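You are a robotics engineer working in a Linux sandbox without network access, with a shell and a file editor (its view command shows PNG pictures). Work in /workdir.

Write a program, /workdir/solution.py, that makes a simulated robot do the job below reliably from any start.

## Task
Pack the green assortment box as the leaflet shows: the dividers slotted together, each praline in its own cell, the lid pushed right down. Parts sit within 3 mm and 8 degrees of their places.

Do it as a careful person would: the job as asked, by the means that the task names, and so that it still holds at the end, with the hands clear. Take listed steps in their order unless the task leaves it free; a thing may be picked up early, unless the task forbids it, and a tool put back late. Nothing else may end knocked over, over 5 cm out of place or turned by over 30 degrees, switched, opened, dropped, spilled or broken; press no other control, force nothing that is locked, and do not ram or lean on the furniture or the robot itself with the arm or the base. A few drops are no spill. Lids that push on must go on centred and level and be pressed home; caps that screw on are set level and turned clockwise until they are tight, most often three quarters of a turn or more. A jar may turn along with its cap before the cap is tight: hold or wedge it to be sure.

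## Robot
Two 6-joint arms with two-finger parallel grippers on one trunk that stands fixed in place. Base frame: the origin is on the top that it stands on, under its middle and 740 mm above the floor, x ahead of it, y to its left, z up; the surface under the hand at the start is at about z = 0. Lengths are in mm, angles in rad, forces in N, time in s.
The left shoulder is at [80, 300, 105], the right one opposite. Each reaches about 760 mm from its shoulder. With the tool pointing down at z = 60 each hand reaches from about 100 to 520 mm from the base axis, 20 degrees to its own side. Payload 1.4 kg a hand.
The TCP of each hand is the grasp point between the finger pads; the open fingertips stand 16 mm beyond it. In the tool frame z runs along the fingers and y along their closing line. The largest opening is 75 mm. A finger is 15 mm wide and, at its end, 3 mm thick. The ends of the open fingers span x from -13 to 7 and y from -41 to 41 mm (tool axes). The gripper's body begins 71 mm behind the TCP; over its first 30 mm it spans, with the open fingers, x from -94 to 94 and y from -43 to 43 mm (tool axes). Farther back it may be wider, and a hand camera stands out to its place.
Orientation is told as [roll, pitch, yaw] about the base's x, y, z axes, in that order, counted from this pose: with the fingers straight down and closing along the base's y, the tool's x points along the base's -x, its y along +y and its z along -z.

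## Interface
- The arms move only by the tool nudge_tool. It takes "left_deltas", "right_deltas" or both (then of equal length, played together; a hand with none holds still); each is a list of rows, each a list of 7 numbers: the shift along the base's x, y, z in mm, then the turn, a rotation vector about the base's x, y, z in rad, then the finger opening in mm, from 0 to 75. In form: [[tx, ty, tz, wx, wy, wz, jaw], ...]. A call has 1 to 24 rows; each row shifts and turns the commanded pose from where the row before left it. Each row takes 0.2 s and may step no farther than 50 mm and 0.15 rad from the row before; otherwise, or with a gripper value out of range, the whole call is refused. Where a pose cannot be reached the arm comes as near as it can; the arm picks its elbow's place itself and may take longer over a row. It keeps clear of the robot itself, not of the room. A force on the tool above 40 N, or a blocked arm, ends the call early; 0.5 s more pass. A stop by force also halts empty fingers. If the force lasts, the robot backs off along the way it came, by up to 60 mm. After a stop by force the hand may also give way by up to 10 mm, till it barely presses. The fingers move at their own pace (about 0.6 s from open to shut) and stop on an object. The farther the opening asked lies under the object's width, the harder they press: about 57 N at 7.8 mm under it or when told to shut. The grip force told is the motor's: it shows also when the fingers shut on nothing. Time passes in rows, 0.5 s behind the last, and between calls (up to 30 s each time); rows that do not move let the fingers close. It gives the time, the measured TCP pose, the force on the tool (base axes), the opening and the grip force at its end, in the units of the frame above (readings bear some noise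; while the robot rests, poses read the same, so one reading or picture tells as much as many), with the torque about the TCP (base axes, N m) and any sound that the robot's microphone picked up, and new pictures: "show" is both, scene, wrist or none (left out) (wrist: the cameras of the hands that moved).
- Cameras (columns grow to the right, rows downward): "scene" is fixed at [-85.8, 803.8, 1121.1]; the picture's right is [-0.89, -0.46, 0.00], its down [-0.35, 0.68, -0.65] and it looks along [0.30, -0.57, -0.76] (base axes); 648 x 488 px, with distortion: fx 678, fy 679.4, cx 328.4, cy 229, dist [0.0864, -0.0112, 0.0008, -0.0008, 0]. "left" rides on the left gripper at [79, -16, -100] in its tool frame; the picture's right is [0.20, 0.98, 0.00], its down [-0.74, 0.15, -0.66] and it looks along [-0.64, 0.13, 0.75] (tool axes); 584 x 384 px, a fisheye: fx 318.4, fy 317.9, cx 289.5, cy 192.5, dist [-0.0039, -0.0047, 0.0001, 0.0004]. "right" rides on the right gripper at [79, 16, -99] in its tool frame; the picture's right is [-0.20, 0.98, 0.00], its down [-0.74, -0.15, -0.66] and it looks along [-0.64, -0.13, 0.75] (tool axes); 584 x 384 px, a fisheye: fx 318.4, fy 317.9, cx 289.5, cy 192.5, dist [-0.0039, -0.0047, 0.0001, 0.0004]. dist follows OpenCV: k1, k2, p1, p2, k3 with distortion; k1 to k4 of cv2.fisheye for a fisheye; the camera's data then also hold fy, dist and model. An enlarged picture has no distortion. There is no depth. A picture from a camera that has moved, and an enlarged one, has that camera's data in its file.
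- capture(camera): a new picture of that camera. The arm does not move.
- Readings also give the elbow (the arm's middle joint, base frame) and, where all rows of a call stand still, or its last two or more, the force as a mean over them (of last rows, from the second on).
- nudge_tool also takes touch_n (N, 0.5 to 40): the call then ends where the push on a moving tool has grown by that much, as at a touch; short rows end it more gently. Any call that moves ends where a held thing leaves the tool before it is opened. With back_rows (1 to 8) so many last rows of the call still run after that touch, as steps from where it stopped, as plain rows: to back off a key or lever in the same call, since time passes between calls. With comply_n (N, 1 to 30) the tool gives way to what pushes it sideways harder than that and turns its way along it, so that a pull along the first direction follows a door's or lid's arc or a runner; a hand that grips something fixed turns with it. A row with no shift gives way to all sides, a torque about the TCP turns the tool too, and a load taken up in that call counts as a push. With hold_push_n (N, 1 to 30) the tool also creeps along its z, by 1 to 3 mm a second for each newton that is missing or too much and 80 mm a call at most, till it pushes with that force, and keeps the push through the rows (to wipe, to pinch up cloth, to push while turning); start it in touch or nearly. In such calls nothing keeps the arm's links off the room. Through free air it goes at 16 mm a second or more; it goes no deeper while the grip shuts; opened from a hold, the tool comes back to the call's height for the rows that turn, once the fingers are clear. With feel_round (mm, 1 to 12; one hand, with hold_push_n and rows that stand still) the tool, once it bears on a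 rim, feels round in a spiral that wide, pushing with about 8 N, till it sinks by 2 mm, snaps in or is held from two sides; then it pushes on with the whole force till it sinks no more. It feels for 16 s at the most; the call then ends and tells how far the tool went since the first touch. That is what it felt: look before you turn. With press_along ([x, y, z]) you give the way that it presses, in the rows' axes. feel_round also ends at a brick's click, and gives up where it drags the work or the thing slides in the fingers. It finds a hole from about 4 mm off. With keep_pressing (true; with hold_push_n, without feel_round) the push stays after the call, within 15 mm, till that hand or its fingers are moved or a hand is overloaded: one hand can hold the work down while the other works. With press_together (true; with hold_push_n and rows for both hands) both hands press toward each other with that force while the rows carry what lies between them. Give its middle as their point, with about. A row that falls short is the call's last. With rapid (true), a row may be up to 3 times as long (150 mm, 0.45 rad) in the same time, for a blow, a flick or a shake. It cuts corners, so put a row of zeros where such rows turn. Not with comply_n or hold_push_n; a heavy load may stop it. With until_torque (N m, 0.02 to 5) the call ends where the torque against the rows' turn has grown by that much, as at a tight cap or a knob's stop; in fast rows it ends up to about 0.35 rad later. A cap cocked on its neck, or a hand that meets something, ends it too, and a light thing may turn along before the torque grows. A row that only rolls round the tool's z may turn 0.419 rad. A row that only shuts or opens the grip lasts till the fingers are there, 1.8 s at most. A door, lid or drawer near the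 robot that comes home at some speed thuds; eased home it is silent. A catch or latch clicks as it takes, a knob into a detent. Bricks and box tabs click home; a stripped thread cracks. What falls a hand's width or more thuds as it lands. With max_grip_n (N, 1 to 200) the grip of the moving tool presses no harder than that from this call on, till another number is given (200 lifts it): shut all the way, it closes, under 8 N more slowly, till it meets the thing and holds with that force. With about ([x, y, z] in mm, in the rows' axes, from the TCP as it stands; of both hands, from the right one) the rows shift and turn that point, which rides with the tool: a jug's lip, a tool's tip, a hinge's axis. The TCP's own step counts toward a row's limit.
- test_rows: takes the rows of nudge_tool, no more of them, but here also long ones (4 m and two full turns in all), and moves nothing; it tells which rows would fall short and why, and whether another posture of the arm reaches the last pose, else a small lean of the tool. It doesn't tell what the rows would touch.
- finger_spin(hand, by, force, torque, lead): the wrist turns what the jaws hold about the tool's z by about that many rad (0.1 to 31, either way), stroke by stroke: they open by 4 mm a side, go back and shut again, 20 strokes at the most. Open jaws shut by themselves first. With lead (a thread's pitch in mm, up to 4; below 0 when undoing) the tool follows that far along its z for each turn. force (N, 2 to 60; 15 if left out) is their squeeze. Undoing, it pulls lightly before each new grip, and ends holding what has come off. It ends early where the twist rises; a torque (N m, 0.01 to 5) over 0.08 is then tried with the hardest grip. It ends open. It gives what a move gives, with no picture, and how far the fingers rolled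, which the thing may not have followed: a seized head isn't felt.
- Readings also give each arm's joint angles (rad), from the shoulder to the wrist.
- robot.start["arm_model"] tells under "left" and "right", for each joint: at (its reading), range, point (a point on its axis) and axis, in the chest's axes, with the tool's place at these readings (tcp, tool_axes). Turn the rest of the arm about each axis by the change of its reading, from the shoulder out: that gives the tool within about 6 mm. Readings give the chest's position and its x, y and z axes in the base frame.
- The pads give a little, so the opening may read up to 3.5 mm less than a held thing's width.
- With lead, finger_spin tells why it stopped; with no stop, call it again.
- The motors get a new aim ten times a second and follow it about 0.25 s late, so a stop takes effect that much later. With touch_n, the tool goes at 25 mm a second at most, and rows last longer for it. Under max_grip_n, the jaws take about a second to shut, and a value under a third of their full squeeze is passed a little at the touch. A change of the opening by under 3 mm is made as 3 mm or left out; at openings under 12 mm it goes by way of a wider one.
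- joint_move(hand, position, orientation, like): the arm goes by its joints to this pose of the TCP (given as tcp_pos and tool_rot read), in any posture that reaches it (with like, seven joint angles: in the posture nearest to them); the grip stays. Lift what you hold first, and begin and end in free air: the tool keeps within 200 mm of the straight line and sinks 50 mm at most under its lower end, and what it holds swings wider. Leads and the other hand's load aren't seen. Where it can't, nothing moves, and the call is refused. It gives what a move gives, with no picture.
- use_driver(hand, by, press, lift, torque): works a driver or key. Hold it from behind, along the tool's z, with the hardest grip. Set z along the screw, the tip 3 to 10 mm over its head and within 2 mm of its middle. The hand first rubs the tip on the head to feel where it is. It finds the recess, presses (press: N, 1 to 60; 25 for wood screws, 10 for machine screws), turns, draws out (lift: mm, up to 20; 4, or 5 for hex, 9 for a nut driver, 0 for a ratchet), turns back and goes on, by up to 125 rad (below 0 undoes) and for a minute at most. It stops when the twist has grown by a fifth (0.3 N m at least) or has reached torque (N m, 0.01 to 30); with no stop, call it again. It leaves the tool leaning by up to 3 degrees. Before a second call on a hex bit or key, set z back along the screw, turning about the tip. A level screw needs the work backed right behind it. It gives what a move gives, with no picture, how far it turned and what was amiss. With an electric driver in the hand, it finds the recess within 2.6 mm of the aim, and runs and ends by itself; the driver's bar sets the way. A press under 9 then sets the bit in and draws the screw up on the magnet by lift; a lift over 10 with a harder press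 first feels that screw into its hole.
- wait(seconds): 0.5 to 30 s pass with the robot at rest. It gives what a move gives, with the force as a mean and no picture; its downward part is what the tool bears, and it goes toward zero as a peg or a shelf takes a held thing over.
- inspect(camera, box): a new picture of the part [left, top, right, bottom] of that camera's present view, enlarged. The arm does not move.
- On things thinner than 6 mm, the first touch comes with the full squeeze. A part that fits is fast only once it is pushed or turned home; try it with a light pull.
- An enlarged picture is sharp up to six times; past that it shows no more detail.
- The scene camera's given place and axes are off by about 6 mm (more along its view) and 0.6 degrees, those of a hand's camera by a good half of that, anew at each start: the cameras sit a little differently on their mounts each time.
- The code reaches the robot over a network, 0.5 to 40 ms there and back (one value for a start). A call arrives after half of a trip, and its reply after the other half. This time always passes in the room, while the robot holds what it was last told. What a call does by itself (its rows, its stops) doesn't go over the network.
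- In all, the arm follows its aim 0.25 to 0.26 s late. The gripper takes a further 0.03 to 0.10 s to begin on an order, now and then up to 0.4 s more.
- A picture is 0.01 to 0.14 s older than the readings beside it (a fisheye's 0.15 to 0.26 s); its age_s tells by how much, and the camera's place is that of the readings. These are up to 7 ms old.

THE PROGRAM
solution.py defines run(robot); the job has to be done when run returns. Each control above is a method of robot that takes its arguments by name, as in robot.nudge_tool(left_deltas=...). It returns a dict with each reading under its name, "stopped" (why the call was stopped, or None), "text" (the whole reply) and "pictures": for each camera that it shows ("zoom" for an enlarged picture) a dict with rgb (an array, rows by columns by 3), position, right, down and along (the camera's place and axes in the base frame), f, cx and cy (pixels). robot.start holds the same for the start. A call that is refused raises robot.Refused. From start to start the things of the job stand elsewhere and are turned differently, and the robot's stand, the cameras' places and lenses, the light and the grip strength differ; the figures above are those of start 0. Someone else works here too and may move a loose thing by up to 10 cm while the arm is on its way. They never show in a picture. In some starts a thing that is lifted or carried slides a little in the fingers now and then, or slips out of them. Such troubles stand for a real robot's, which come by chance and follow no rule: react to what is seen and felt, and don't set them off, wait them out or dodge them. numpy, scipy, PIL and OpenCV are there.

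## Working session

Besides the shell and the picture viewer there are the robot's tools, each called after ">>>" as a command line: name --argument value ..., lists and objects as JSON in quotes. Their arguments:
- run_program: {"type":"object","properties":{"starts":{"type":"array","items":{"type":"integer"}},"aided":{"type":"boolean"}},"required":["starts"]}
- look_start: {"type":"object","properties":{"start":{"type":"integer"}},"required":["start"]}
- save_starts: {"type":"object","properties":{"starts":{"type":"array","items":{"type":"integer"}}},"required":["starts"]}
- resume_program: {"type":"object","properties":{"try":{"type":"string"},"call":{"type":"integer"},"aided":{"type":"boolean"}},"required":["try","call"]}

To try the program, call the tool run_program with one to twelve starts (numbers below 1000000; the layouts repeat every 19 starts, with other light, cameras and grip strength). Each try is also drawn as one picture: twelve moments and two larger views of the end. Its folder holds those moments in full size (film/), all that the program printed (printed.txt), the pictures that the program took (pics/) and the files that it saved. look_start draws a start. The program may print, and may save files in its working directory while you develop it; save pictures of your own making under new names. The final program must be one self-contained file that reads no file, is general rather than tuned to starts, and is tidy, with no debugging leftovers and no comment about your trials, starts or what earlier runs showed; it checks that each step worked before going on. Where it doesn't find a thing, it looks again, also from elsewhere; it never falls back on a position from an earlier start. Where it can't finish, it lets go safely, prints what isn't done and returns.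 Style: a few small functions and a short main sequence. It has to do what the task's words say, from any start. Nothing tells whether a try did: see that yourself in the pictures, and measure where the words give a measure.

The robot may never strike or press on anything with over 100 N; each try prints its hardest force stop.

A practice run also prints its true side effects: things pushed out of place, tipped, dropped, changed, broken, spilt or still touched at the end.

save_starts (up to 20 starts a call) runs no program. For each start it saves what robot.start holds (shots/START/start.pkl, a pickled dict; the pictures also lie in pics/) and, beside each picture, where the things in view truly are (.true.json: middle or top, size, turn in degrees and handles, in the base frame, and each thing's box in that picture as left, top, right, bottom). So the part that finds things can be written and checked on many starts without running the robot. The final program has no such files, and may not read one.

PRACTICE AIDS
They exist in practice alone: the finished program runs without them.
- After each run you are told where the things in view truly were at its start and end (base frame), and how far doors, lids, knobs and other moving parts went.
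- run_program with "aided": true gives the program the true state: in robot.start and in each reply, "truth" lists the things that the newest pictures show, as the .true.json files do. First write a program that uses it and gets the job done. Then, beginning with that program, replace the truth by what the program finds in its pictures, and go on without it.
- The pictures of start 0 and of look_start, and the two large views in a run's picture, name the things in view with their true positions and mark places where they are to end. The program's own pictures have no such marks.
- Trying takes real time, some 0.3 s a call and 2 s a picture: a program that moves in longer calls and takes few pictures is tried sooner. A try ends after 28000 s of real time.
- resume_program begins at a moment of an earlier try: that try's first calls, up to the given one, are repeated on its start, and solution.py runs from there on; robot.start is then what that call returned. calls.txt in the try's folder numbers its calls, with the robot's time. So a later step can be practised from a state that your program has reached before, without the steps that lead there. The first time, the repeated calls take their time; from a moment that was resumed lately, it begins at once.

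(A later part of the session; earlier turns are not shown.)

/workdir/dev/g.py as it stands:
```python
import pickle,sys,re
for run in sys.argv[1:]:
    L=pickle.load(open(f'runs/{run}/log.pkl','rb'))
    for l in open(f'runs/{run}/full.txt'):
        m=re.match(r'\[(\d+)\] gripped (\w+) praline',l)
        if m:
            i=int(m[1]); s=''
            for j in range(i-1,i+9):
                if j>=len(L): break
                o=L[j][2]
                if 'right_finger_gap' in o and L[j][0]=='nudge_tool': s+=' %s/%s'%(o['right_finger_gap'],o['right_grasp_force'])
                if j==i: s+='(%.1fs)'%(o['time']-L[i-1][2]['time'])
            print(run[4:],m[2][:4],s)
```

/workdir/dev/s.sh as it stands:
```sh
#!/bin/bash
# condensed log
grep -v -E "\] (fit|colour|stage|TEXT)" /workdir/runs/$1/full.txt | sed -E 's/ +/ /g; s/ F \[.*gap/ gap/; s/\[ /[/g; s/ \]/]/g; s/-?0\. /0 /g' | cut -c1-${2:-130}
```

>>> run_program --starts '[1,9,10,11,12,13,14,15,16,17,18]' --aided true

```text
start 1: the program ran to its end; ended at 828 s after 745 calls; force stops 0; side effects: wj violet broken; picture: runs/023_start1/film.png
truly, at the start (base frame, mm): assortment box middle [268.0, 1.0, 11.0], turned 126.0 degrees; long divider middle [311.0, 286.0, 14.0], turned -106.0 degrees; short divider middle [234.0, 308.0, 14.0], turned -106.0 degrees; short divider middle [273.0, 297.0, 14.0], turned -106.0 degrees; dark praline middle [327.0, -233.0, 16.0], turned -72.0 degrees; white praline middle [272.0, -163.0, 16.0], turned -140.0 degrees; raspberry praline middle [316.0, -292.0, 16.0], turned -55.0 degrees; pistachio praline middle [251.0, -281.0, 16.0], turned -106.0 degrees; orange praline middle [337.0, -174.0, 16.0], turned -89.0 degrees; violet praline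 middle [262.0, -222.0, 16.0], turned -123.0 degrees; assortment box lid middle [425.0, 353.0, 32.0], turned 76.0 degrees; divider rack middle [306.0, 287.0, 5.0], turned -106.0 degrees; praline tray middle [294.0, -227.0, 4.0], turned -100.0 degrees; leaflet middle [546.0, -66.0, 133.0], turned -82.0 degrees; wall rack middle [141.0, 270.0, -182.0], turned -90.0 degrees; roof rack middle [141.0, -270.0, -182.0], turned -90.0 degrees
truly, at the end (base frame, mm): assortment box middle [268.0, 4.0, 11.0], turned 126.0 degrees; long divider middle [268.0, 4.0, 13.0], turned 126.0 degrees; short divider middle [279.0, -11.0, 13.0], turned 37.0 degrees; short divider middle [257.0, 20.0, 13.0], turned 36.0 degrees; dark praline middle [275.0, -37.0, 16.0], turned 126.0 degrees; white praline middle [252.0, -7.0, 16.0], turned -54.0 degrees; raspberry praline middle [230.0, 24.0, 16.0], turned 126.0 degrees; pistachio praline middle [305.0, -17.0, 16.0], turned -54.0 degrees; orange praline middle [283.0, 16.0, 16.0], turned -54.0 degrees; violet praline middle [263.0, 48.0, 16.0], turned -52.0 degrees; assortment box lid middle [268.0, 4.0, 29.0], turned -54.0 degrees; divider rack middle [304.0, 288.0, 5.0], turned -106.0 degrees; praline tray middle [294.0, -227.0, 4.0], turned -100.0 degrees; leaflet middle [546.0, -66.0, 133.0], turned -82.0 degrees; wall rack middle [141.0, 270.0, -182.0], turned -90.0 degrees; roof rack middle [141.0, -270.0, -182.0], turned -90.0 degrees
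Done: the box is packed and closed.

start 9: the program ran to its end; ended at 866 s after 753 calls; force stops 0; side effects: none; picture: runs/023_start9/film.png
truly, at the start (base frame, mm): assortment box middle [280.0, -123.0, 11.0], turned 119.0 degrees; long divider middle [284.0, 166.0, 14.0], turned -94.0 degrees; short divider middle [204.0, 172.0, 14.0], turned -94.0 degrees; short divider middle [244.0, 169.0, 14.0], turned -94.0 degrees; dark praline middle [339.0, -345.0, 16.0], turned -62.0 degrees; white praline middle [273.0, -285.0, 16.0], turned -130.0 degrees; raspberry praline middle [339.0, -405.0, 16.0], turned -45.0 degrees; pistachio praline middle [273.0, -405.0, 16.0], turned -96.0 degrees; orange praline middle [339.0, -285.0, 16.0], turned -79.0 degrees; violet praline middle [273.0, -345.0, 16.0], turned -113.0 degrees; assortment box lid middle [383.0, 229.0, 32.0], turned -78.0 degrees; leaflet middle [514.0, -181.0, 133.0], turned -90.0 degrees; praline tray middle [306.0, -345.0, 4.0], turned -90.0 degrees; divider rack middle [279.0, 166.0, 5.0], turned -94.0 degrees
truly, at the end (base frame, mm): assortment box middle [218.0, -62.0, 11.0], turned 119.0 degrees; long divider middle [218.0, -61.0, 13.0], turned -61.0 degrees; short divider middle [227.0, -78.0, 13.0], turned -151.0 degrees; short divider middle [209.0, -44.0, 13.0], turned -151.0 degrees; dark praline middle [220.0, -102.0, 16.0], turned 120.0 degrees; white praline middle [202.0, -71.0, 16.0], turned -60.0 degrees; raspberry praline middle [183.0, -38.0, 16.0], turned 120.0 degrees; pistachio praline middle [253.0, -85.0, 16.0], turned 118.0 degrees; orange praline middle [235.0, -52.0, 16.0], turned 120.0 degrees; violet praline middle [216.0, -19.0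, 16.0], turned -60.0 degrees; assortment box lid middle [217.0, -61.0, 29.0], turned -60.0 degrees; praline tray middle [306.0, -345.0, 4.0], turned -90.0 degrees; divider rack middle [280.0, 166.0, 5.0], turned -94.0 degrees; leaflet middle [514.0, -181.0, 133.0], turned -90.0 degrees
Done: the box is packed and closed.

start 10: the program ran to its end; ended at 720 s after 633 calls; force stops 0; side effects: none; picture: runs/023_start10/film.png
truly, at the start (base frame, mm): assortment box middle [267.0, 14.0, 11.0], turned 130.0 degrees; long divider middle [305.0, 285.0, 14.0], turned -116.0 degrees; short divider middle [233.0, 320.0, 14.0], turned -116.0 degrees; short divider middle [269.0, 302.0, 14.0], turned -116.0 degrees; dark praline middle [332.0, -242.0, 16.0], turned -68.0 degrees; white praline middle [273.0, -175.0, 16.0], turned -136.0 degrees; raspberry praline middle [326.0, -302.0, 16.0], turned -51.0 degrees; pistachio praline middle [260.0, -294.0, 16.0], turned -102.0 degrees; orange praline middle [339.0, -182.0, 16.0], turned -85.0 degrees; violet praline middle [267.0, -235.0, 16.0], turned -119.0 degrees; assortment box lid middle [360.0, 259.0, 35.0], turned -116.0 degrees; divider rack middle [301.0, 287.0, 5.0], turned -116.0 degrees; praline tray middle [300.0, -238.0, 4.0], turned -96.0 degrees; leaflet middle [511.0, -85.0, 133.0], turned -89.0 degrees
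truly, at the end (base frame, mm): assortment box middle [267.0, 16.0, 11.0], turned 130.0 degrees; long divider middle [267.0, 16.0, 13.0], turned 130.0 degrees; short divider middle [279.0, 2.0, 13.0], turned 40.0 degrees; short divider middle [254.0, 31.0, 13.0], turned 40.0 degrees; dark praline middle [278.0, -25.0, 16.0], turned 131.0 degrees; white praline middle [253.0, 4.0, 16.0], turned -51.0 degrees; raspberry praline middle [228.0, 33.0, 16.0], turned 130.0 degrees; pistachio praline middle [307.0, -2.0, 16.0], turned -51.0 degrees; orange praline middle [281.0, 28.0, 16.0], turned -50.0 degrees; violet praline middle [257.0, 57.0, 16.0], turned -49.0 degrees; assortment box lid middle [267.0, 16.0, 29.0], turned 130.0 degrees; divider rack middle [300.0, 287.0, 5.0], turned -116.0 degrees; praline tray middle [300.0, -238.0, 4.0], turned -96.0 degrees; leaflet middle [511.0, -85.0, 133.0], turned -89.0 degrees
Done: the box is packed and closed.

start 11: the program ran to its end; ended at 744 s after 657 calls; force stops 0; side effects: none; picture: runs/023_start11/film.png
truly, at the start (base frame, mm): assortment box middle [239.0, -3.0, 11.0], turned -72.0 degrees; long divider middle [311.0, 245.0, 14.0], turned -90.0 degrees; short divider middle [231.0, 245.0, 14.0], turned -90.0 degrees; short divider middle [271.0, 245.0, 14.0], turned -90.0 degrees; dark praline middle [331.0, -230.0, 16.0], turned -68.0 degrees; white praline middle [271.0, -164.0, 16.0], turned -136.0 degrees; raspberry praline middle [325.0, -289.0, 16.0], turned -51.0 degrees; pistachio praline middle [259.0, -283.0, 16.0], turned -102.0 degrees; orange praline middle [336.0, -170.0, 16.0], turned -85.0 degrees; violet praline middle [265.0, -223.0, 16.0], turned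 -119.0 degrees; assortment box lid middle [385.0, 166.0, 33.0], turned -95.0 degrees; divider rack middle [306.0, 245.0, 5.0], turned -90.0 degrees; praline tray middle [298.0, -226.0, 4.0], turned -96.0 degrees; leaflet middle [555.0, 34.0, 133.0], turned -89.0 degrees
truly, at the end (base frame, mm): assortment box middle [240.0, -2.0, 11.0], turned -73.0 degrees; long divider middle [240.0, -2.0, 13.0], turned -73.0 degrees; short divider middle [246.0, -20.0, 13.0], turned 17.0 degrees; short divider middle [234.0, 17.0, 13.0], turned 17.0 degrees; dark praline middle [233.0, -44.0, 16.0], turned 107.0 degrees; white praline middle [221.0, -7.0, 16.0], turned -75.0 degrees; raspberry praline middle [210.0, 29.0, 16.0], turned 106.0 degrees; pistachio praline middle [269.0, -34.0, 16.0], turned -74.0 degrees; orange praline middle [258.0, 4.0, 16.0], turned -72.0 degrees; violet praline middle [247.0, 38.0, 16.0], turned -72.0 degrees; assortment box lid middle [240.0, -2.0, 29.0], turned -73.0 degrees; divider rack middle [309.0, 245.0, 5.0], turned -90.0 degrees; praline tray middle [298.0, -226.0, 4.0], turned -96.0 degrees; leaflet middle [555.0, 34.0, 133.0], turned -89.0 degrees
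Done: the box is packed and closed.

start 12: the program ran to its end; ended at 741 s after 618 calls; force stops 0; side effects: none; picture: runs/023_start12/film.png
truly, at the start (base frame, mm): assortment box middle [304.0, 2.0, 11.0], turned -47.0 degrees; long divider middle [297.0, 266.0, 14.0], turned -100.0 degrees; short divider middle [219.0, 280.0, 14.0], turned -100.0 degrees; short divider middle [258.0, 273.0, 14.0], turned -100.0 degrees; dark praline middle [339.0, -245.0, 16.0], turned -62.0 degrees; white praline middle [273.0, -185.0, 16.0], turned -130.0 degrees; raspberry praline middle [339.0, -305.0, 16.0], turned -45.0 degrees; pistachio praline middle [273.0, -305.0, 16.0], turned -96.0 degrees; orange praline middle [339.0, -185.0, 16.0], turned -79.0 degrees; violet praline middle [273.0, -245.0, 16.0], turned -113.0 degrees; assortment box lid middle [403.0, 298.0, 34.0], turned -161.0 degrees; divider rack middle [292.0, 267.0, 5.0], turned -100.0 degrees; praline tray middle [306.0, -245.0, 4.0], turned -90.0 degrees; leaflet middle [568.0, -22.0, 133.0], turned -90.0 degrees
truly, at the end (base frame, mm): assortment box middle [205.0, 4.0, 11.0], turned -47.0 degrees; long divider middle [205.0, 4.0, 13.0], turned 133.0 degrees; short divider middle [218.0, -9.0, 13.0], turned 43.0 degrees; short divider middle [192.0, 18.0, 13.0], turned 43.0 degrees; dark praline middle [218.0, -37.0, 16.0], turned 134.0 degrees; white praline middle [191.0, -9.0, 16.0], turned -46.0 degrees; raspberry praline middle [166.0, 20.0, 16.0], turned 133.0 degrees; pistachio praline middle [245.0, -9.0, 16.0], turned -47.0 degrees; orange praline middle [220.0, 18.0, 16.0], turned -47.0 degrees; violet praline middle [193.0, 44.0, 16.0],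 turned -46.0 degrees; assortment box lid middle [205.0, 3.0, 29.0], turned 133.0 degrees; divider rack middle [291.0, 267.0, 5.0], turned -100.0 degrees; praline tray middle [306.0, -245.0, 4.0], turned -90.0 degrees; leaflet middle [568.0, -22.0, 133.0], turned -90.0 degrees
Done: the box is packed and closed.

start 13: the program ran to its end; ended at 1367 s after 1399 calls; force stops 0; side effects: none; picture: runs/023_start13/film.png
truly, at the start (base frame, mm): assortment box middle [325.0, 13.0, 11.0], turned 78.0 degrees; long divider middle [314.0, 253.0, 14.0], turned -98.0 degrees; short divider middle [235.0, 264.0, 14.0], turned -98.0 degrees; short divider middle [275.0, 258.0, 14.0], turned -98.0 degrees; dark praline middle [333.0, -242.0, 16.0], turned -69.0 degrees; white praline middle [276.0, -174.0, 16.0], turned -137.0 degrees; raspberry praline middle [326.0, -301.0, 16.0], turned -52.0 degrees; pistachio praline middle [260.0, -293.0, 16.0], turned -103.0 degrees; orange praline middle [341.0, -182.0, 16.0], turned -86.0 degrees; violet praline middle [268.0, -233.0, 16.0], turned -120.0 degrees; assortment box lid middle [385.0, 175.0, 33.0], turned -84.0 degrees; divider rack middle [309.0, 254.0, 5.0], turned -98.0 degrees; praline tray middle [301.0, -237.0, 4.0], turned -97.0 degrees; leaflet middle [570.0, -76.0, 133.0], turned -93.0 degrees
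truly, at the end (base frame, mm): assortment box middle [186.0, -32.0, 11.0], turned 79.0 degrees; long divider middle [186.0, -31.0, 13.0], turned -101.0 degrees; short divider middle [182.0, -50.0, 13.0], turned -11.0 degrees; short divider middle [190.0, -13.0, 13.0], turned -11.0 degrees; white praline middle [167.0, -28.0, 16.0], turned -102.0 degrees; raspberry praline middle [175.0, 9.0, 16.0], turned 78.0 degrees; orange praline middle [204.0, -36.0, 16.0], turned -100.0 degrees; violet praline middle [213.0, 3.0, 16.0], turned -100.0 degrees; assortment box lid middle [186.0, -31.0, 29.0], turned -101.0 degrees; divider rack middle [310.0, 254.0, 5.0], turned -98.0 degrees; praline tray middle [301.0, -237.0, 4.0], turned -97.0 degrees; leaflet middle [570.0, -76.0, 133.0], turned -93.0 degrees
[837] RETRY the lid does not go in [202.6  18.1  74.6]
[997] RETRY the lid does not go in [201.6  15.5  72.5]
[1196] RETRY the lid does not go in [196.7  -7.6  76.8]
Done: the box is packed and closed.

start 14: the program ran to its end; ended at 753 s after 704 calls; force stops 0; side effects: none; picture: runs/023_start14/film.png
truly, at the start (base frame, mm): assortment box middle [227.0, 57.0, 11.0], turned 171.0 degrees; long divider middle [296.0, 286.0, 14.0], turned -70.0 degrees; short divider middle [221.0, 259.0, 14.0], turned -70.0 degrees; short divider middle [259.0, 272.0, 14.0], turned -70.0 degrees; dark praline middle [338.0, -241.0, 16.0], turned -63.0 degrees; white praline middle [273.0, -181.0, 16.0], turned -131.0 degrees; raspberry praline middle [338.0, -301.0, 16.0], turned -46.0 degrees; pistachio praline middle [272.0, -301.0, 16.0], turned -97.0 degrees; orange praline middle [339.0, -181.0, 16.0], turned -80.0 degrees; violet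 praline middle [273.0, -241.0, 16.0], turned -114.0 degrees; assortment box lid middle [354.0, 306.0, 35.0], turned -70.0 degrees; divider rack middle [292.0, 284.0, 5.0], turned -70.0 degrees; praline tray middle [305.0, -241.0, 4.0], turned -91.0 degrees; leaflet middle [544.0, -122.0, 133.0], turned -82.0 degrees
truly, at the end (base frame, mm): assortment box middle [227.0, 56.0, 11.0], turned 172.0 degrees; long divider middle [227.0, 56.0, 13.0], turned -8.0 degrees; short divider middle [245.0, 53.0, 13.0], turned -98.0 degrees; short divider middle [208.0, 58.0, 13.0], turned -98.0 degrees; dark praline middle [191.0, 81.0, 16.0], turned -7.0 degrees; white praline middle [230.0, 74.0, 16.0], turned 171.0 degrees; raspberry praline middle [267.0, 70.0, 16.0], turned -9.0 degrees; pistachio praline middle [186.0, 44.0, 16.0], turned 172.0 degrees; orange praline middle [225.0, 37.0, 16.0], turned 172.0 degrees; violet praline middle [262.0, 32.0, 16.0], turned 173.0 degrees; assortment box lid middle [227.0, 57.0, 29.0], turned -8.0 degrees; divider rack middle [292.0, 284.0, 5.0], turned -70.0 degrees; praline tray middle [305.0, -241.0, 4.0], turned -91.0 degrees; leaflet middle [544.0, -122.0, 133.0], turned -82.0 degrees
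Done: the box is packed and closed.

start 15: the program ran to its end; ended at 873 s after 810 calls; force stops 0; side effects: none; picture: runs/023_start15/film.png
truly, at the start (base frame, mm): assortment box middle [258.0, 35.0, 11.0], turned 5.0 degrees; long divider middle [306.0, 239.0, 14.0], turned -101.0 degrees; short divider middle [227.0, 254.0, 14.0], turned -101.0 degrees; short divider middle [266.0, 246.0, 14.0], turned -101.0 degrees; dark praline middle [339.0, -245.0, 16.0], turned -62.0 degrees; white praline middle [273.0, -185.0, 16.0], turned -130.0 degrees; raspberry praline middle [339.0, -305.0, 16.0], turned -45.0 degrees; pistachio praline middle [273.0, -305.0, 16.0], turned -96.0 degrees; orange praline middle [339.0, -185.0, 16.0], turned -79.0 degrees; violet praline middle [273.0, -245.0, 16.0], turned -113.0 degrees; assortment box lid middle [390.0, 200.0, 35.0], turned 67.0 degrees; divider rack middle [301.0, 240.0, 5.0], turned -101.0 degrees; praline tray middle [306.0, -245.0, 4.0], turned -90.0 degrees; leaflet middle [569.0, -39.0, 133.0], turned -90.0 degrees
truly, at the end (base frame, mm): assortment box middle [258.0, 40.0, 11.0], turned 5.0 degrees; long divider middle [257.0, 40.0, 13.0], turned 5.0 degrees; short divider middle [239.0, 38.0, 13.0], turned -85.0 degrees; short divider middle [276.0, 42.0, 13.0], turned -85.0 degrees; dark praline middle [218.0, 54.0, 16.0], turned 6.0 degrees; white praline middle [256.0, 58.0, 16.0], turned -177.0 degrees; raspberry praline middle [294.0, 61.0, 16.0], turned 5.0 degrees; pistachio praline middle [221.0, 17.0, 16.0], turned -175.0 degrees; orange praline middle [259.0, 21.0, 16.0], turned -175.0 degrees; violet praline middle [297.0, 23.0, 16.0], turned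 -175.0 degrees; assortment box lid middle [258.0, 39.0, 29.0], turned 5.0 degrees; divider rack middle [303.0, 240.0, 5.0], turned -100.0 degrees; praline tray middle [306.0, -245.0, 4.0], turned -90.0 degrees; leaflet middle [569.0, -39.0, 133.0], turned -90.0 degrees
Done: the box is packed and closed.

start 16: the program ran to its end; ended at 1027 s after 854 calls; force stops 0; side effects: none; picture: runs/023_start16/film.png
truly, at the start (base frame, mm): assortment box middle [305.0, 144.0, 11.0], turned -19.0 degrees; long divider middle [291.0, 386.0, 14.0], turned -79.0 degrees; short divider middle [213.0, 370.0, 14.0], turned -79.0 degrees; short divider middle [252.0, 378.0, 14.0], turned -79.0 degrees; dark praline middle [339.0, -145.0, 16.0], turned -62.0 degrees; white praline middle [273.0, -85.0, 16.0], turned -130.0 degrees; raspberry praline middle [339.0, -205.0, 16.0], turned -45.0 degrees; pistachio praline middle [273.0, -205.0, 16.0], turned -96.0 degrees; orange praline middle [339.0, -85.0, 16.0], turned -79.0 degrees; violet praline middle [273.0, -145.0, 16.0], turned -113.0 degrees; assortment box lid middle [351.0, 398.0, 35.0], turned -79.0 degrees; divider rack middle [286.0, 385.0, 5.0], turned -79.0 degrees; praline tray middle [306.0, -145.0, 4.0], turned -90.0 degrees; leaflet middle [573.0, 101.0, 133.0], turned -97.0 degrees
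truly, at the end (base frame, mm): assortment box middle [207.0, 45.0, 11.0], turned -19.0 degrees; long divider middle [207.0, 45.0, 13.0], turned 161.0 degrees; short divider middle [225.0, 39.0, 13.0], turned 71.0 degrees; short divider middle [189.0, 51.0, 13.0], turned 71.0 degrees; dark praline middle [236.0, 14.0, 16.0], turned 162.0 degrees; white praline middle [200.0, 26.0, 16.0], turned 160.0 degrees; raspberry praline middle [165.0, 40.0, 16.0], turned 161.0 degrees; pistachio praline middle [249.0, 50.0, 16.0], turned 160.0 degrees; orange praline middle [214.0, 61.0, 16.0], turned 162.0 degrees; violet praline middle [178.0, 74.0, 16.0], turned -19.0 degrees; assortment box lid middle [207.0, 46.0, 29.0], turned 161.0 degrees; divider rack middle [284.0, 384.0, 5.0], turned -79.0 degrees; praline tray middle [306.0, -145.0, 4.0], turned -90.0 degrees; leaflet middle [573.0, 101.0, 133.0], turned -97.0 degrees
Done: the box is packed and closed.

start 17: the program ran to its end; ended at 1952 s after 1968 calls; force stops 0; side effects: none; picture: runs/023_start17/film.png
truly, at the start (base frame, mm): assortment box middle [218.0, 38.0, 11.0], turned -129.0 degrees; long divider middle [296.0, 260.0, 14.0], turned -114.0 degrees; short divider middle [223.0, 293.0, 14.0], turned -114.0 degrees; short divider middle [260.0, 277.0, 14.0], turned -114.0 degrees; dark praline middle [335.0, -254.0, 16.0], turned -64.0 degrees; white praline middle [271.0, -192.0, 16.0], turned -132.0 degrees; raspberry praline middle [332.0, -314.0, 16.0], turned -47.0 degrees; pistachio praline middle [267.0, -312.0, 16.0], turned -98.0 degrees; orange praline middle [337.0, -195.0, 16.0], turned -81.0 degrees; violet praline middle [269.0, -252.0, 16.0],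 turned -115.0 degrees; assortment box lid middle [352.0, 235.0, 35.0], turned -114.0 degrees; divider rack middle [292.0, 262.0, 5.0], turned -114.0 degrees; praline tray middle [302.0, -253.0, 4.0], turned -92.0 degrees; leaflet middle [557.0, -84.0, 133.0], turned -93.0 degrees
truly, at the end (base frame, mm): assortment box middle [196.0, 89.0, 11.0], turned -127.0 degrees; long divider middle [196.0, 88.0, 13.0], turned 53.0 degrees; short divider middle [185.0, 73.0, 13.0], turned 142.0 degrees; short divider middle [208.0, 103.0, 13.0], turned 140.0 degrees; dark praline middle [161.0, 75.0, 16.0], turned 54.0 degrees; white praline middle [182.0, 99.0, 16.0], turned -126.0 degrees; raspberry praline middle [205.0, 129.0, 16.0], turned 52.0 degrees; pistachio praline middle [188.0, 46.0, 16.0], turned -129.0 degrees; orange praline middle [211.0, 76.0, 16.0], turned -127.0 degrees; violet praline middle [235.0, 105.0, 16.0], turned -128.0 degrees; assortment box lid middle [196.0, 89.0, 29.0], turned 53.0 degrees; divider rack middle [293.0, 262.0, 5.0], turned -114.0 degrees; praline tray middle [302.0, -253.0, 4.0], turned -92.0 degrees; leaflet middle [557.0, -84.0, 133.0], turned -93.0 degrees
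[417] RETRY the cameras don't show the dark praline over the box [188.3  10.1  81.4]
[436] RETRY the cameras don't show the dark praline over the box [173.   14.2  79.6]
[1043] RETRY the lid does not go in [210.9  35.5  72.1]
[1430] RETRY the lid does not go in [201.5  57.8  64.7]
[1809] RETRY the lid does not go in [191.8  72.6  70.9]
Done: the box is packed and closed.

start 18: the program ran to its end; ended at 1187 s after 1051 calls; force stops 0; side effects: wj raspberry broken; picture: runs/023_start18/film.png
truly, at the start (base frame, mm): assortment box middle [292.0, -5.0, 11.0], turned -129.0 degrees; long divider middle [295.0, 292.0, 14.0], turned -96.0 degrees; short divider middle [215.0, 301.0, 14.0], turned -96.0 degrees; short divider middle [255.0, 296.0, 14.0], turned -96.0 degrees; dark praline middle [339.0, -245.0, 16.0], turned -62.0 degrees; white praline middle [273.0, -185.0, 16.0], turned -130.0 degrees; raspberry praline middle [339.0, -305.0, 16.0], turned -45.0 degrees; pistachio praline middle [273.0, -305.0, 16.0], turned -96.0 degrees; orange praline middle [339.0, -185.0, 16.0], turned -79.0 degrees; violet praline middle [273.0, -245.0, 16.0], turned -113.0 degrees; assortment box lid middle [401.0, 371.0, 30.0], turned 144.0 degrees; divider rack middle [290.0, 293.0, 5.0], turned -96.0 degrees; praline tray middle [306.0, -245.0, 4.0], turned -90.0 degrees; leaflet middle [521.0, -62.0, 133.0], turned -85.0 degrees
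truly, at the end (base frame, mm): assortment box middle [217.0, 0.0, 11.0], turned -127.0 degrees; long divider middle [218.0, 0.0, 13.0], turned 53.0 degrees; short divider middle [206.0, -15.0, 13.0], turned 143.0 degrees; short divider middle [229.0, 15.0, 13.0], turned 143.0 degrees; dark praline middle [179.0, -19.0, 16.0], turned 54.0 degrees; white praline middle [203.0, 12.0, 16.0], turned -127.0 degrees; raspberry praline middle [225.0, 44.0, 16.0], turned 52.0 degrees; pistachio praline middle [210.0, -43.0, 16.0], turned -128.0 degrees; orange praline middle [232.0, -13.0, 16.0], turned -128.0 degrees; violet praline middle [255.0, 19.0, 16.0], turned -128.0 degrees; assortment box lid middle [217.0, 1.0, 29.0], turned 53.0 degrees; divider rack middle [291.0, 292.0, 5.0], turned -96.0 degrees; praline tray middle [306.0, -245.0, 4.0], turned -90.0 degrees; leaflet middle [521.0, -62.0, 133.0], turned -85.0 degrees
[424] RETRY the cameras don't show the dark praline over the box [165.2 -15.3  78.8]
[442] RETRY the cameras don't show the dark praline over the box [163.8 -41.9  78.4]
[512] RETRY the fingers hold nothing [ 277.6 -208.9   83.6]
Done: the box is packed and closed.
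```

```bash
cd /workdir; python3 dev/g.py 023_start1 023_start18 023_start17; for r in runs/023_start*; do echo -n "$r: "; grep "gripped.*praline" $r/full.txt | awk '{printf "%s %s/%s  ", substr($3,1,3),$6,$8}'; echo; done
```

```text
start1 rasp  35.0/0.1 22.6/3.0(1.8s) 22.6/3.5 22.6/3.0 22.6/3.3 22.6/3.2 22.6/3.1 22.6/3.4
start1 whit  39.1/0.0 24.8/6.8(1.8s) 24.8/6.7 24.8/6.7 25.1/7.1 25.1/6.4 25.1/6.7 25.1/6.9
start1 dark  36.0/0.0 22.0/8.6(1.7s) 22.0/7.7 22.0/7.9 22.0/7.8 22.0/8.3 22.0/7.9 22.0/7.9
start1 pist  37.5/0.1 23.9/6.2(1.7s) 23.9/6.5 23.9/6.3 23.9/6.1 23.9/6.5 23.9/6.4 23.9/6.2
start1 oran  38.4/0.1 23.9/6.2(1.7s) 23.9/6.9 23.9/6.2 23.9/6.0 23.9/6.1 23.9/5.9 23.9/6.1
start1 viol  17.1/2.7(1.7s) 17.1/2.3 17.1/2.5 17.1/2.7 17.1/3.2 17.1/2.4 17.1/2.3
start1 viol  21.7/0.0 16.7/4.6(1.7s) 16.7/4.3 16.7/4.4 16.7/3.9 16.7/4.2
start18 rasp  18.4/6.3(1.7s) 18.4/6.5 18.4/6.0 18.4/5.6 18.4/6.2 18.4/6.7 18.4/6.5
start18 whit  37.1/0.1 25.8/2.9(1.8s) 25.8/3.0 25.8/3.1 25.8/3.4 25.8/3.1 25.8/3.2 25.8/2.9
start18 dark  34.3/0.0 22.4/6.3(1.7s) 22.4/5.7 22.4/5.9 22.4/5.6 22.4/5.8 22.4/6.3 22.4/6.0
start18 pist  24.5/0.2 23.8/5.6(1.7s) 23.8/6.0 23.8/5.8 19.7/0.0 29.9/0.1 29.9/0.0 29.9/0.1 29.9/0.2
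start18 pist  36.0/0.1 23.8/5.3(1.8s) 23.8/5.2 23.8/4.8 23.8/5.7 23.8/5.1 23.8/5.6 23.8/5.0
start18 oran  38.8/0.1 24.5/4.1(2.6s) 24.5/4.2 24.5/4.5 24.5/4.4 24.5/4.1 24.5/4.3 24.5/4.7
start18 viol  33.0/0.2 21.1/6.4(1.7s) 21.1/6.3 21.1/6.8 21.1/6.8 21.1/6.5 21.1/6.7 21.1/6.1
start17 rasp  21.8/4.7(0.7s) 21.8/4.8 21.8/4.9 21.8/4.8 21.8/4.8 21.8/4.7 21.8/4.5
start17 whit  38.0/0.1 25.1/7.4(1.7s) 25.1/7.2 25.1/7.2 25.1/6.5 24.8/7.3 24.8/7.5 24.8/7.5
start17 dark  35.0/0.1 22.4/4.4(1.7s) 22.4/4.2 22.4/4.4 22.4/4.1 22.4/4.6 22.4/4.0 22.4/4.4
start17 pist  36.0/0.0 24.1/5.1(1.8s) 24.1/4.3 24.1/4.4 24.1/4.5 24.1/4.7 24.1/5.1 24.1/4.2
start17 oran  36.0/0.0 24.1/6.8(1.7s) 24.1/5.7 24.1/6.0 24.1/5.6 24.1/6.6 24.1/6.3 24.1/6.1
start17 viol  35.6/0.0 21.1/8.6(1.7s) 21.1/8.5 21.1/7.9 21.1/8.0 21.1/8.0 21.1/8.2 21.1/7.9
runs/023_start1: ras 22.6/3.0  whi 24.8/6.8  dar 22.0/8.6  pis 23.9/6.2  ora 23.9/6.2  vio 17.1/2.7  vio 16.7/4.6  
runs/023_start10: ras 22.8/2.8  whi 25.0/7.6  dar 22.1/6.8  pis 24.0/5.9  ora 24.0/5.0  vio 21.1/6.9  
runs/023_start11: ras 22.6/3.3  whi 25.5/4.1  dar 22.1/7.4  pis 23.7/8.7  ora 24.4/4.3  vio 21.1/7.9  
runs/023_start12: ras 22.7/3.3  whi 25.7/3.5  dar 22.7/4.5  pis 23.8/8.0  ora 24.7/3.5  vio 21.2/5.9  
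runs/023_start13: ras 22.6/2.6  whi 25.5/3.4  dar 22.6/4.4  pis 24.1/5.9  ora 24.1/6.2  vio 21.1/7.0  
runs/023_start14: ras 22.5/3.6  whi 24.8/7.1  dar 21.9/8.4  pis 23.0/48.1  pis 23.7/8.6  ora 24.4/5.0  vio 20.9/7.0  
runs/023_start15: ras 21.9/7.0  whi 25.4/5.4  dar 21.9/7.8  pis 22.8/46.1  ora 24.5/3.9  vio 21.0/6.7  
runs/023_start16: ras 22.4/3.6  whi 24.8/7.5  dar 22.0/6.4  pis 24.0/5.0  ora 24.4/4.3  vio 21.6/4.3  
runs/023_start17: ras 21.8/5.3  whi 25.1/7.4  dar 22.4/4.4  pis 24.1/5.1  ora 24.1/6.8  vio 21.1/8.6  
runs/023_start18: ras 18.4/6.3  whi 25.8/2.9  dar 22.4/6.3  pis 23.8/5.6  pis 23.8/5.3  ora 24.5/4.1  vio 21.1/6.4  
runs/023_start9: ras 21.8/8.9  whi 24.6/7.9  dar 21.8/10.0  pis 23.9/4.6  ora 24.2/6.8  vio 21.1/6.6  
```

```bash
cd /workdir; dev/s.sh 023_start1 150 | sed -n '/STEP violet/,/STEP rasp/p' | head -14;  dev/s.sh 023_start18 150 | grep -E -A40 "STEP rasp" | grep -v -E "^--" | head -60
```

```text
[541] STEP violet praline
[563] STOPPED stopped in row 6 (right hand): the held thing left the tool; the commanded pose is now the measured one [] [260.8 -222.8 33.4] gap 20.5
[565] gripped violet praline gap 17.1 F 2.7 held err [-0.6 0.1 -0.5 0.1 0.2 -0.3]
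[570] in box [0.5 -0.7 40.8 1.4 1.4 -3.2] held [0.8 2.3 29.5 -2.1 1.8 2.7] gap 17.1
[577] in box [-0.7 1.1 20.7 0.5 1. -1.] held [1.1 2.3 29.6 -2.4 2.5 3.6] gap 17.1
[586] in box [-0.7 -1.6 7.5 -0.4 -0.4 -0.2] held [1.3 2.4 29.2 -2.2 2.3 3.6] gap 17.1
[592] in box [-0.2 0.1 5.7 0 0.1 -0.] held [1.4 2.4 29.2 -2.2 2.4 3.7] gap 17.1
[598] FINAL violet praline [0.8 -4.5 -0.5 -0.2 0.3 -0.2] held [1.4 2.4 29.2 -2.2 2.4 3.7] gap 74.7
[601] FINAL violet praline [1.9 -4.8 0.2 -0.5 0 -0.] held [1.4 2.4 29.2 -2.2 2.4 3.7] gap 62.9
[609] FINAL violet praline [0.9 -4.7 -0.5 -0.5 0.1 -0.1] held [1.4 2.4 29.2 -2.2 2.4 3.7] gap 31.9
[622] gripped violet praline gap 16.7 F 4.6 held err [-0.3 0.1 -0.3 0.2 0.1 -0.1]
[624] in box [2.1 -5.5 -0.3 0.7 -0.9 -1.2] held [0.5 0.2 36.1 -1.6 -0.8 1.5] gap 16.7
[630] in box [1.5 0.7 1.1 0.3 -0.5 -1.5] held [0.2 1.3 35.3 -2. -1.3 3.1] gap 16.7
[636] in box [-0.3 0.3 1.2 -0.4 0 -1.] held [0.1 2.3 34.6 -1.6 -1.3 3.9] gap 16.7
[278] STEP raspberry praline
[303] STOPPED stopped in row 6 (right hand): the held thing left the tool; the commanded pose is now the measured one [] [314.7 -287.9 32.9] gap 21.1
[305] gripped raspberry praline gap 18.4 F 6.3 held err [-0.2 -0.1 0.2 -0.1 0.1 0.]
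[310] in box [0.6 -0.4 43.1 -0.5 -0.2 -1.8] held [0 -0.5 30.2 0.8 0.1 1.2] gap 18.4
[319] in box [1.2 -3.1 19.7 -0.6 1.7 0.6] held [0.1 -2.3 30.7 1.4 1.8 0.6] gap 18.4
[328] in box [-1.3 0.2 18.9 -0.6 -0.3 0.6] held [0.1 -2.3 30.2 1.5 1.2 0.4] gap 18.4
[339] in box [1.1 0.1 6.1 0.1 -0.1 0.5] held [0.2 -2.3 30 1.6 1.3 0.1] gap 18.4
[345] FINAL raspberry praline [1.4 0.3 0 0 0.1 -0.7] held [0.2 -2.3 30 1.6 1.3 0.1] gap 74.8
[345] STEP white praline
[374] gripped white praline gap 25.8 F 2.9 held err [-0.3 0 -0.9 -0.1 0.1 0.2]
[379] in box [-2. -1.1 41.6 -0.2 0 0.4] held [0.4 -0.5 30.4 0.2 0 0.4] gap 25.8
[384] in box [1. -0.3 19.4 -0.6 -0.1 -0.1] held [0.5 -0.5 30.2 0.6 0.1 0.7] gap 25.8
[394] in box [0.5 -0.1 5.7 -0.2 -0.2 -0.4] held [0.6 -0.5 30.1 0.8 0 0.9] gap 25.8
[400] FINAL white praline [0.9 0.4 -0.4 0.2 -0.2 0.] held [0.6 -0.5 30.1 0.8 0 0.9] gap 74.8
[400] STEP dark praline
[418] gripped dark praline gap 22.4 F 6.3 held err [-0.5 -0.2 0.3 -0.3 0.2 0.]
[424] in box None held [-0.5 0.2 28.7 -0.3 -0.2 -0.] gap 22.4
[424] RETRY the cameras don't show the dark praline over the box [165.2 -15.3 78.8]
[442] in box None held [-0.5 0.2 28.7 -0.3 -0.2 -0.] gap 22.4
[442] RETRY the cameras don't show the dark praline over the box [163.8 -41.9 78.4]
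[461] in box [23.3 19.8 42. 4.5 1.5 -0.2] held [-0.1 -0.6 30.4 0.8 -5. -0.8] gap 22.4
[467] in box [-1.8 -0.2 21.6 0.2 0.4 -0.] held [-0.2 -0.5 30.8 0.7 -4.6 -0.7] gap 22.4
[475] in box [0 0.6 2.1 0.4 -0.2 -0.7] held [-1. -0.4 31.5 0.8 -5.1 -0.4] gap 22.4
[480] in box [-0.4 0.2 3.4 -0.1 0.3 -0.] held [-1.4 -0.5 32. 0.7 -5.3 -0.5] gap 22.4
[486] FINAL dark praline [0.9 -0.5 0 -0.2 0.8 1.4] held [-1.4 -0.5 32. 0.7 -5.3 -0.5] gap 75.1
[486] STEP pistachio praline
[508] gripped pistachio praline gap 23.8 F 5.6 held err [-0.2 -0.1 0.4 -0.2 -0.1 -0.2]
[511] STOPPED stopped in row 7 (right hand): the held thing left the tool; the commanded pose is now the measured one [] [277.4 -208.7 83.6] gap 19.7
[512] RETRY the fingers hold nothing [277.6 -208.9 83.6]
[544] gripped pistachio praline gap 23.8 F 5.3 held err [0.4 0 0 0 0 0.3]
[549] in box [-2.9 -0.1 43.8 0.4 -1.5 0.7] held [0.1 -0.2 27.4 1.1 -1.5 -0.3] gap 23.8
[555] in box [1.7 -0.3 21.1 0.1 0.3 0.] held [0.2 -0.1 27.5 0.8 -1. -0.4] gap 23.8
[564] in box [0.3 -0.6 7.8 0.3 -0.1 0.] held [0.2 -0.1 27.6 0.7 -1. -0.3] gap 23.8
[570] FINAL pistachio praline [-1. -0.3 0.3 0.3 -0.2 -1.] held [0.2 -0.1 27.6 0.7 -1. -0.3] gap 74.8
[570] STEP orange praline
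[589] gripped orange praline gap 24.5 F 4.1 held err [-0.3 0.1 -0.6 0.2 0 -0.1]
[594] in box [-0.1 -1. 43.6 0.5 -0.2 -0.1] held [-0.4 0.4 29.5 -0.2 0 0.6] gap 24.5
[600] in box [1.9 -0.6 20.2 0.2 -1. 0.5] held [-0.8 0 29.7 -0.6 -0.8 0.1] gap 24.5
[608] in box [1.6 -0.2 4.8 -0.1 -0.2 -0.2] held [-1.4 -0.1 30.4 -0.5 -1.1 0.1] gap 24.5
[613] in box [-0.1 -0.5 3.1 -0.1 0.2 -0.2] held [-1.8 -0.2 30.9 -0.4 -1.1 0.1] gap 24.5
[619] FINAL orange praline [-1.1 -0.8 -0.3 0.2 -0.6 -0.6] held [-1.8 -0.2 30.9 -0.4 -1.1 0.1] gap 74.5
[677] STEP raspberry praline
[680] FINAL raspberry praline [1.5 -0.2 0 -0.2 0.1 -0.5] held [-1.5 0.3 30.7 -1.2 -1. 0.] gap 74.8
[680] STEP white praline
[683] FINAL white praline [1. 0 -0.4 0.1 -0.2 0.1] held [-1.5 0.3 30.7 -1.2 -1. 0.] gap 74.8
[683] STEP dark praline
[686] FINAL dark praline [1. 0.2 0.1 0.5 0.6 1.] held [-1.5 0.3 30.7 -1.2 -1. 0.] gap 74.8
[686] STEP pistachio praline
[689] FINAL pistachio praline [-1. -0.7 0.1 0.4 -0.1 -1.] held [-1.5 0.3 30.7 -1.2 -1. 0.] gap 74.8
[689] STEP orange praline
[692] FINAL orange praline [-1.1 -0.7 -0.3 0.2 -0.8 -0.5] held [-1.5 0.3 30.7 -1.2 -1. 0.] gap 74.8
[692] STEP lid
[748] gripped lid gap 16.3 F 20.1 held err [-1.2 0.2 0.9 0.3 0.4 -0.4]
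[753] in box [4. 5.1 38.3 -2.4 -1.1 1.5] held [-0.8 0 48.9 0 -0.4 0.9] gap 16.3
[773] in box [3.2 2.7 17.2 -0.3 0.3 1.7] held [-1.2 0.3 48.9 -0.4 -1. 0.6] gap 16.3
[791] in box [-0.1 5. 16.1 -0.7 0.1 0.6] held [-1.4 0.5 48.9 -0.8 -1.2 0.5] gap 16.3
[809] in box [0.2 4.6 16.1 -0.7 0 0.5] held [-1.5 0.7 48.9 -0.9 -1.4 0.5] gap 16.3
[827] in box [0.5 4.7 15.9 -1.1 0.1 0.3] held [-1.6 0.8 48.9 -1.1 -1.5 0.4] gap 16.3
[845] in box [0.7 4.5 15.8 -1. 0 0.3] held [-1.7 0.9 48.8 -1.2 -1.7 0.4] gap 16.3
[863] in box [1. 4.3 15.6 -1.2 0.1 0.2] held [-1.7 0.9 48.9 -1.3 -1.7 0.3] gap 16.3
```

```bash
cd /workdir; cat > dev/g2.py <<'E'
import pickle,sys,re,glob
for run in sys.argv[1:]:
    L=pickle.load(open(f'{run}/log.pkl','rb'))
    for l in open(f'{run}/full.txt'):
        m=re.match(r'\[(\d+)\] gripped (\w+) praline',l)
        if m:
            i=int(m[1]); j0=i
            while L[j0-1][0]!='nudge_tool' or 'max_grip_n' in L[j0-1][1]: j0-=1
            if j0==i and L[i][2]['right_grasp_force']<9: continue
            s=''
            for j in range(j0-1,i+3):
                n,k,o=L[j]
                if n=='nudge_tool': s+=' | %.1f%s>%s/%s %.1fs%s'%(k['right_deltas'][-1][6],'m'*('max_grip_n' in k),o['right_finger_gap'],o['right_grasp_force'],o['time']-L[j-1][2].get('time',0),' STOP'*bool(o['stopped']))
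                else: s+=' | jm>%s/%s'%(o['right_finger_gap'],o['right_grasp_force'])
            print(run[9:],i,m[2][:4],s)
E
python3 dev/g2.py runs/023*
```

```text
start1 565 viol  | 34.0>35.0/0.1 0.9s | 20.6m>20.5/0.0 1.8s STOP | jm>20.5/0.0 | 17.5m>17.1/2.7 1.7s | 17.5>17.1/2.3 1.5s | 17.5>17.1/2.5 1.5sTraceback (most recent call last):
  File "/workdir/dev/g2.py", line 14, in <module>
    else: s+=' | jm>%s/%s'%(o['right_finger_gap'],o['right_grasp_force'])
                            ~^^^^^^^^^^^^^^^^^^^^
KeyError: 'right_finger_gap'
```

```bash
cd /workdir; sed -i "s/while L\[j0-1\]\[0\]!='nudge_tool' or/while L[j0-1][0]=='joint_move' or/; s/else: s+=' | jm/elif n=='joint_move': s+=' | jm/" dev/g2.py; python3 dev/g2.py runs/023*; python3 - <<'E'
import pickle
L=pickle.load(open('/workdir/runs/023_start1/log.pkl','rb'))
print(L[563][2]['text'][:400])
E
```

```text
start1 565 viol  | 34.0>35.0/0.1 0.9s | 20.6m>20.5/0.0 1.8s STOP | jm>20.5/0.0 | 17.5m>17.1/2.7 1.7s | 17.5>17.1/2.3 1.5s | 17.5>17.1/2.5 1.5s
start1 622 viol  | 31.0>31.9/0.0 1.0s | 20.6m>21.7/0.0 1.8s | 17.5m>16.7/4.6 1.7s
start14 429 pist  | 36.7>36.8/0.0 0.9s | 23.3m>23.0/47.8 1.8s STOP | jm>23.0/48.1 | 23.3>23.0/47.9 1.5s | 23.3>23.0/47.7 1.5s
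start15 427 pist  | 36.7>36.1/0.1 1.0s | 23.3m>22.8/45.7 1.7s STOP | jm>22.8/46.1 | 23.3>22.8/45.5 1.6s | 23.3>22.8/45.2 1.5s
start17 291 rasp  | 34.8>35.0/0.0 0.9s | 21.4m>21.8/4.7 2.0s STOP | jm>21.8/5.3 | 21.4>21.8/4.8 1.5s | 21.4>21.8/4.9 1.6s
start18 305 rasp  | 34.8>34.3/0.1 0.9s | 21.4m>21.1/0.1 2.2s STOP | jm>21.1/0.1 | 18.3m>18.4/6.3 1.7s | 18.3>18.4/6.5 1.6s | 18.3>18.4/6.0 1.5s
start18 508 pist  | 36.7>36.4/0.0 0.9s | 23.3m>24.5/0.2 1.8s | 20.2m>23.8/5.6 1.7s | 20.2>23.8/6.0 1.5s | 20.2>23.8/5.8 1.6s
start9 397 dark  | 35.0>34.9/0.1 0.9s | 21.6m>21.8/10.0 1.8s | 21.6>21.8/9.8 1.5s | 21.6>21.8/9.2 1.5s
time: 630.1
left_tcp_pos: [315.9, 222.2, 115.6]
left_tool_rot: [-0.49, -0.005, -0.433]
left_contact_force: [0.1, -0.1, -0.8]
left_mean force: [0.12, -0.08, -0.2]
left_wrist_torque: [0.01, -0.05, -0.01]
left_finger_gap: 75.0
left_grasp_force: 0.0
left_joint angles: [0.075, 0.272, 0.0, 1.632, 1.417, 1.112, -0.4]
left_elbow: [151.1, 292.9, 359.0]
right_tcp_pos: [260.8, -222.8, 33.4]
right_tool_rot: [
```

```bash
cd /workdir; python3 - <<'E'
import pickle
for r,i in (('1',563),('14',428),('15',426),('17',290),('18',303)):
    L=pickle.load(open(f'/workdir/runs/023_start{r}/log.pkl','rb'))
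    o=L[i][2]; print(r,o['stopped'],[k for k in o if k not in L[i-2][2]], o['right_contact_force'],o['right_tcp_pos'],L[i-1][2]['right_tcp_pos'])
    if r in('14','15'):
        print('   ',[(L[j][2].get('right_finger_gap'),L[j][2].get('right_grasp_force')) for j in range(i,i+40) if L[j][0]=='nudge_tool'])
E
dev/s.sh 023_start14 150 | sed -n '/STEP pist/,/STEP oran/p' | head -20;
```

```text
1 stopped in row 6 (right hand): the held thing left the tool; the commanded pose is now the measured one ['left_mean force', 'right_mean force', 'stopped in row 6 (right hand)'] [-0.1, -0.4, -0.1] [260.8, -222.8, 33.4] [260.8, -222.8, 33.3]
14 stopped in row 6 (right hand): the held thing left the tool; the commanded pose is now the measured one ['left_mean force', 'right_mean force', 'stopped in row 6 (right hand)'] [-1.0, -0.4, -0.2] [270.5, -298.5, 25.6] [270.4, -298.5, 25.6]
    [(23.0, 47.8), (23.0, 47.9), (23.0, 47.7), (23.0, 47.9), (23.0, 48.1), (23.0, 47.6), (23.0, 48.2), (23.0, 48.0), (23.0, 47.8), (23.0, 47.7), (23.0, 48.5), (23.0, 47.9), (23.0, 47.9), (23.0, 47.5), (23.0, 48.0), (23.0, 48.0), (23.0, 48.2), (32.9, 0.0), (32.9, 0.1), (32.9, 0.1), (75.0, 0.1), (66.9, 0.1), (43.0, 0.2), (35.0, 0.1), (35.0, 0.0), (35.0, 0.0), (35.0, 0.0)]
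15 stopped in row 6 (right hand): the held thing left the tool; the commanded pose is now the measured one ['left_mean force', 'right_mean force', 'stopped in row 6 (right hand)'] [0.1, 0.5, -1.7] [272.2, -306.2, 30.5] [272.3, -305.7, 30.4]
    [(22.8, 45.7), (22.8, 45.5), (22.8, 45.2), (22.8, 45.5), (22.8, 45.3), (22.8, 45.5), (22.8, 45.1), (22.8, 45.9), (22.8, 45.7), (22.8, 45.5), (22.8, 45.3), (22.8, 45.2), (22.8, 45.0), (22.8, 45.3), (32.8, 0.0), (32.8, 0.1), (32.8, 0.1), (75.0, 0.1), (75.0, 0.2), (75.0, 0.0), (67.0, 0.1), (39.7, 0.0), (36.7, 0.1), (36.7, 0.0), (36.7, 0.1), (36.7, 0.1), (36.7, 0.0)]
17 stopped in row 6 (right hand): the held thing left the tool; the commanded pose is now the measured one ['left_mean force', 'right_mean force', 'stopped in row 6 (right hand)'] [-1.9, 0.9, 0.7] [331.6, -312.7, 34.1] [331.5, -312.2, 33.9]
18 stopped in row 6 (right hand): the held thing left the tool; the commanded pose is now the measured one ['left_mean force', 'right_mean force', 'stopped in row 6 (right hand)'] [0.9, 0.8, 0.1] [314.7, -287.9, 32.9] [314.5, -287.9, 32.8]
[400] STEP pistachio praline
[428] STOPPED stopped in row 6 (right hand): the held thing left the tool; the commanded pose is now the measured one [] [270.5 -298.5 25.6] gap 23.0
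[429] gripped pistachio praline gap 23.0 F 48.1 held err [-0.2 -0.2 0.9 -0.4 -0.1 -0.3]
[435] in box [2.5 -3.1 47.1 -0.2 -1.3 1.1] held [1.1 -0.3 25.4 0.7 -1.9 -0.2] gap 23.0
[441] in box [0.2 -0.9 18.1 -0.2 0.7 -0.1] held [0.1 -0.6 27.4 0.9 -0.9 0.] gap 23.0
[449] in box [-1.2 -1.1 8.1 -0.2 -0.2 0.4] held [0 -0.7 27.3 1.1 -1.1 -0.] gap 23.0
[453] in box [0.7 0.5 7.9 0.4 0.2 0.3] held [-0.1 -0.7 27.7 0.9 -0.9 -0.2] gap 23.0
[459] FINAL pistachio praline [-2.1 1.1 0.5 0.5 0 0.3] held [-0.1 -0.7 27.7 0.9 -0.9 -0.2] gap 75.0
[462] FINAL pistachio praline [-1.5 1.1 -0.6 0.6 -0.1 0.6] held [-0.1 -0.7 27.7 0.9 -0.9 -0.2] gap 66.9
[473] FINAL pistachio praline [-1.4 1.2 -0.5 0.5 -0.4 0.6] held [-0.1 -0.7 27.7 0.9 -0.9 -0.2] gap 35.0
[480] gripped pistachio praline gap 23.7 F 8.6 held err [-0.1 -0.2 -0.9 -0.3 0 -0.2]
[482] in box [-1.1 0.6 -0.4 0.3 -0.9 0.7] held [0.4 -0.2 36.2 0.4 -0.6 -0.1] gap 23.7
[486] in box [-0.4 1. 0.2 0.2 0.3 0.1] held [0.6 -0.2 36.3 0.4 -0.1 -0.1] gap 23.7
[492] FINAL pistachio praline [-0.7 0.9 -0.7 0.5 0.1 0.6] held [0.6 -0.2 36.3 0.4 -0.1 -0.1] gap 74.5
[492] STEP orange praline
[621] STEP pistachio praline
[624] FINAL pistachio praline [-0.7 1. -0.7 0.4 0.1 0.4] held [0.1 0.3 31.1 -0.5 0.3 1.1] gap 75.0
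[624] STEP orange praline
```

```bash
cd /workdir; cp solution.py tmp/solution_023.py; cat > solution.py <<'E'
def run(robot):
    def go(jaws, **k):
        return robot.nudge_tool(right_deltas=[[0, 0, 0, 0, 0, 0, j] for j in jaws], **k)
    w = 23
    go([w + 11] * 3, max_grip_n=200)
    for name, path in (('ramp', [w + 7, w + 3.9, w + .8, w - 2.4, w - 2.4]), ('direct', [w - 2.4] * 4)):
        out = []
        for i in range(45):
            o0 = go([w + 11] * 2)
            o = go(path)
            o2 = go([path[-1]])
            out.append('%.1f/%.0f%s%s' % (o['right_finger_gap'], o['right_grasp_force'], 'S' * bool(o['stopped'] or o2['stopped']),
                       '>%.0f' % o2['right_grasp_force'] if abs(o2['right_grasp_force'] - o['right_grasp_force']) > 1.5 else ''))
        print(name, ' '.join(out))
E
```

```text
(no output)
```

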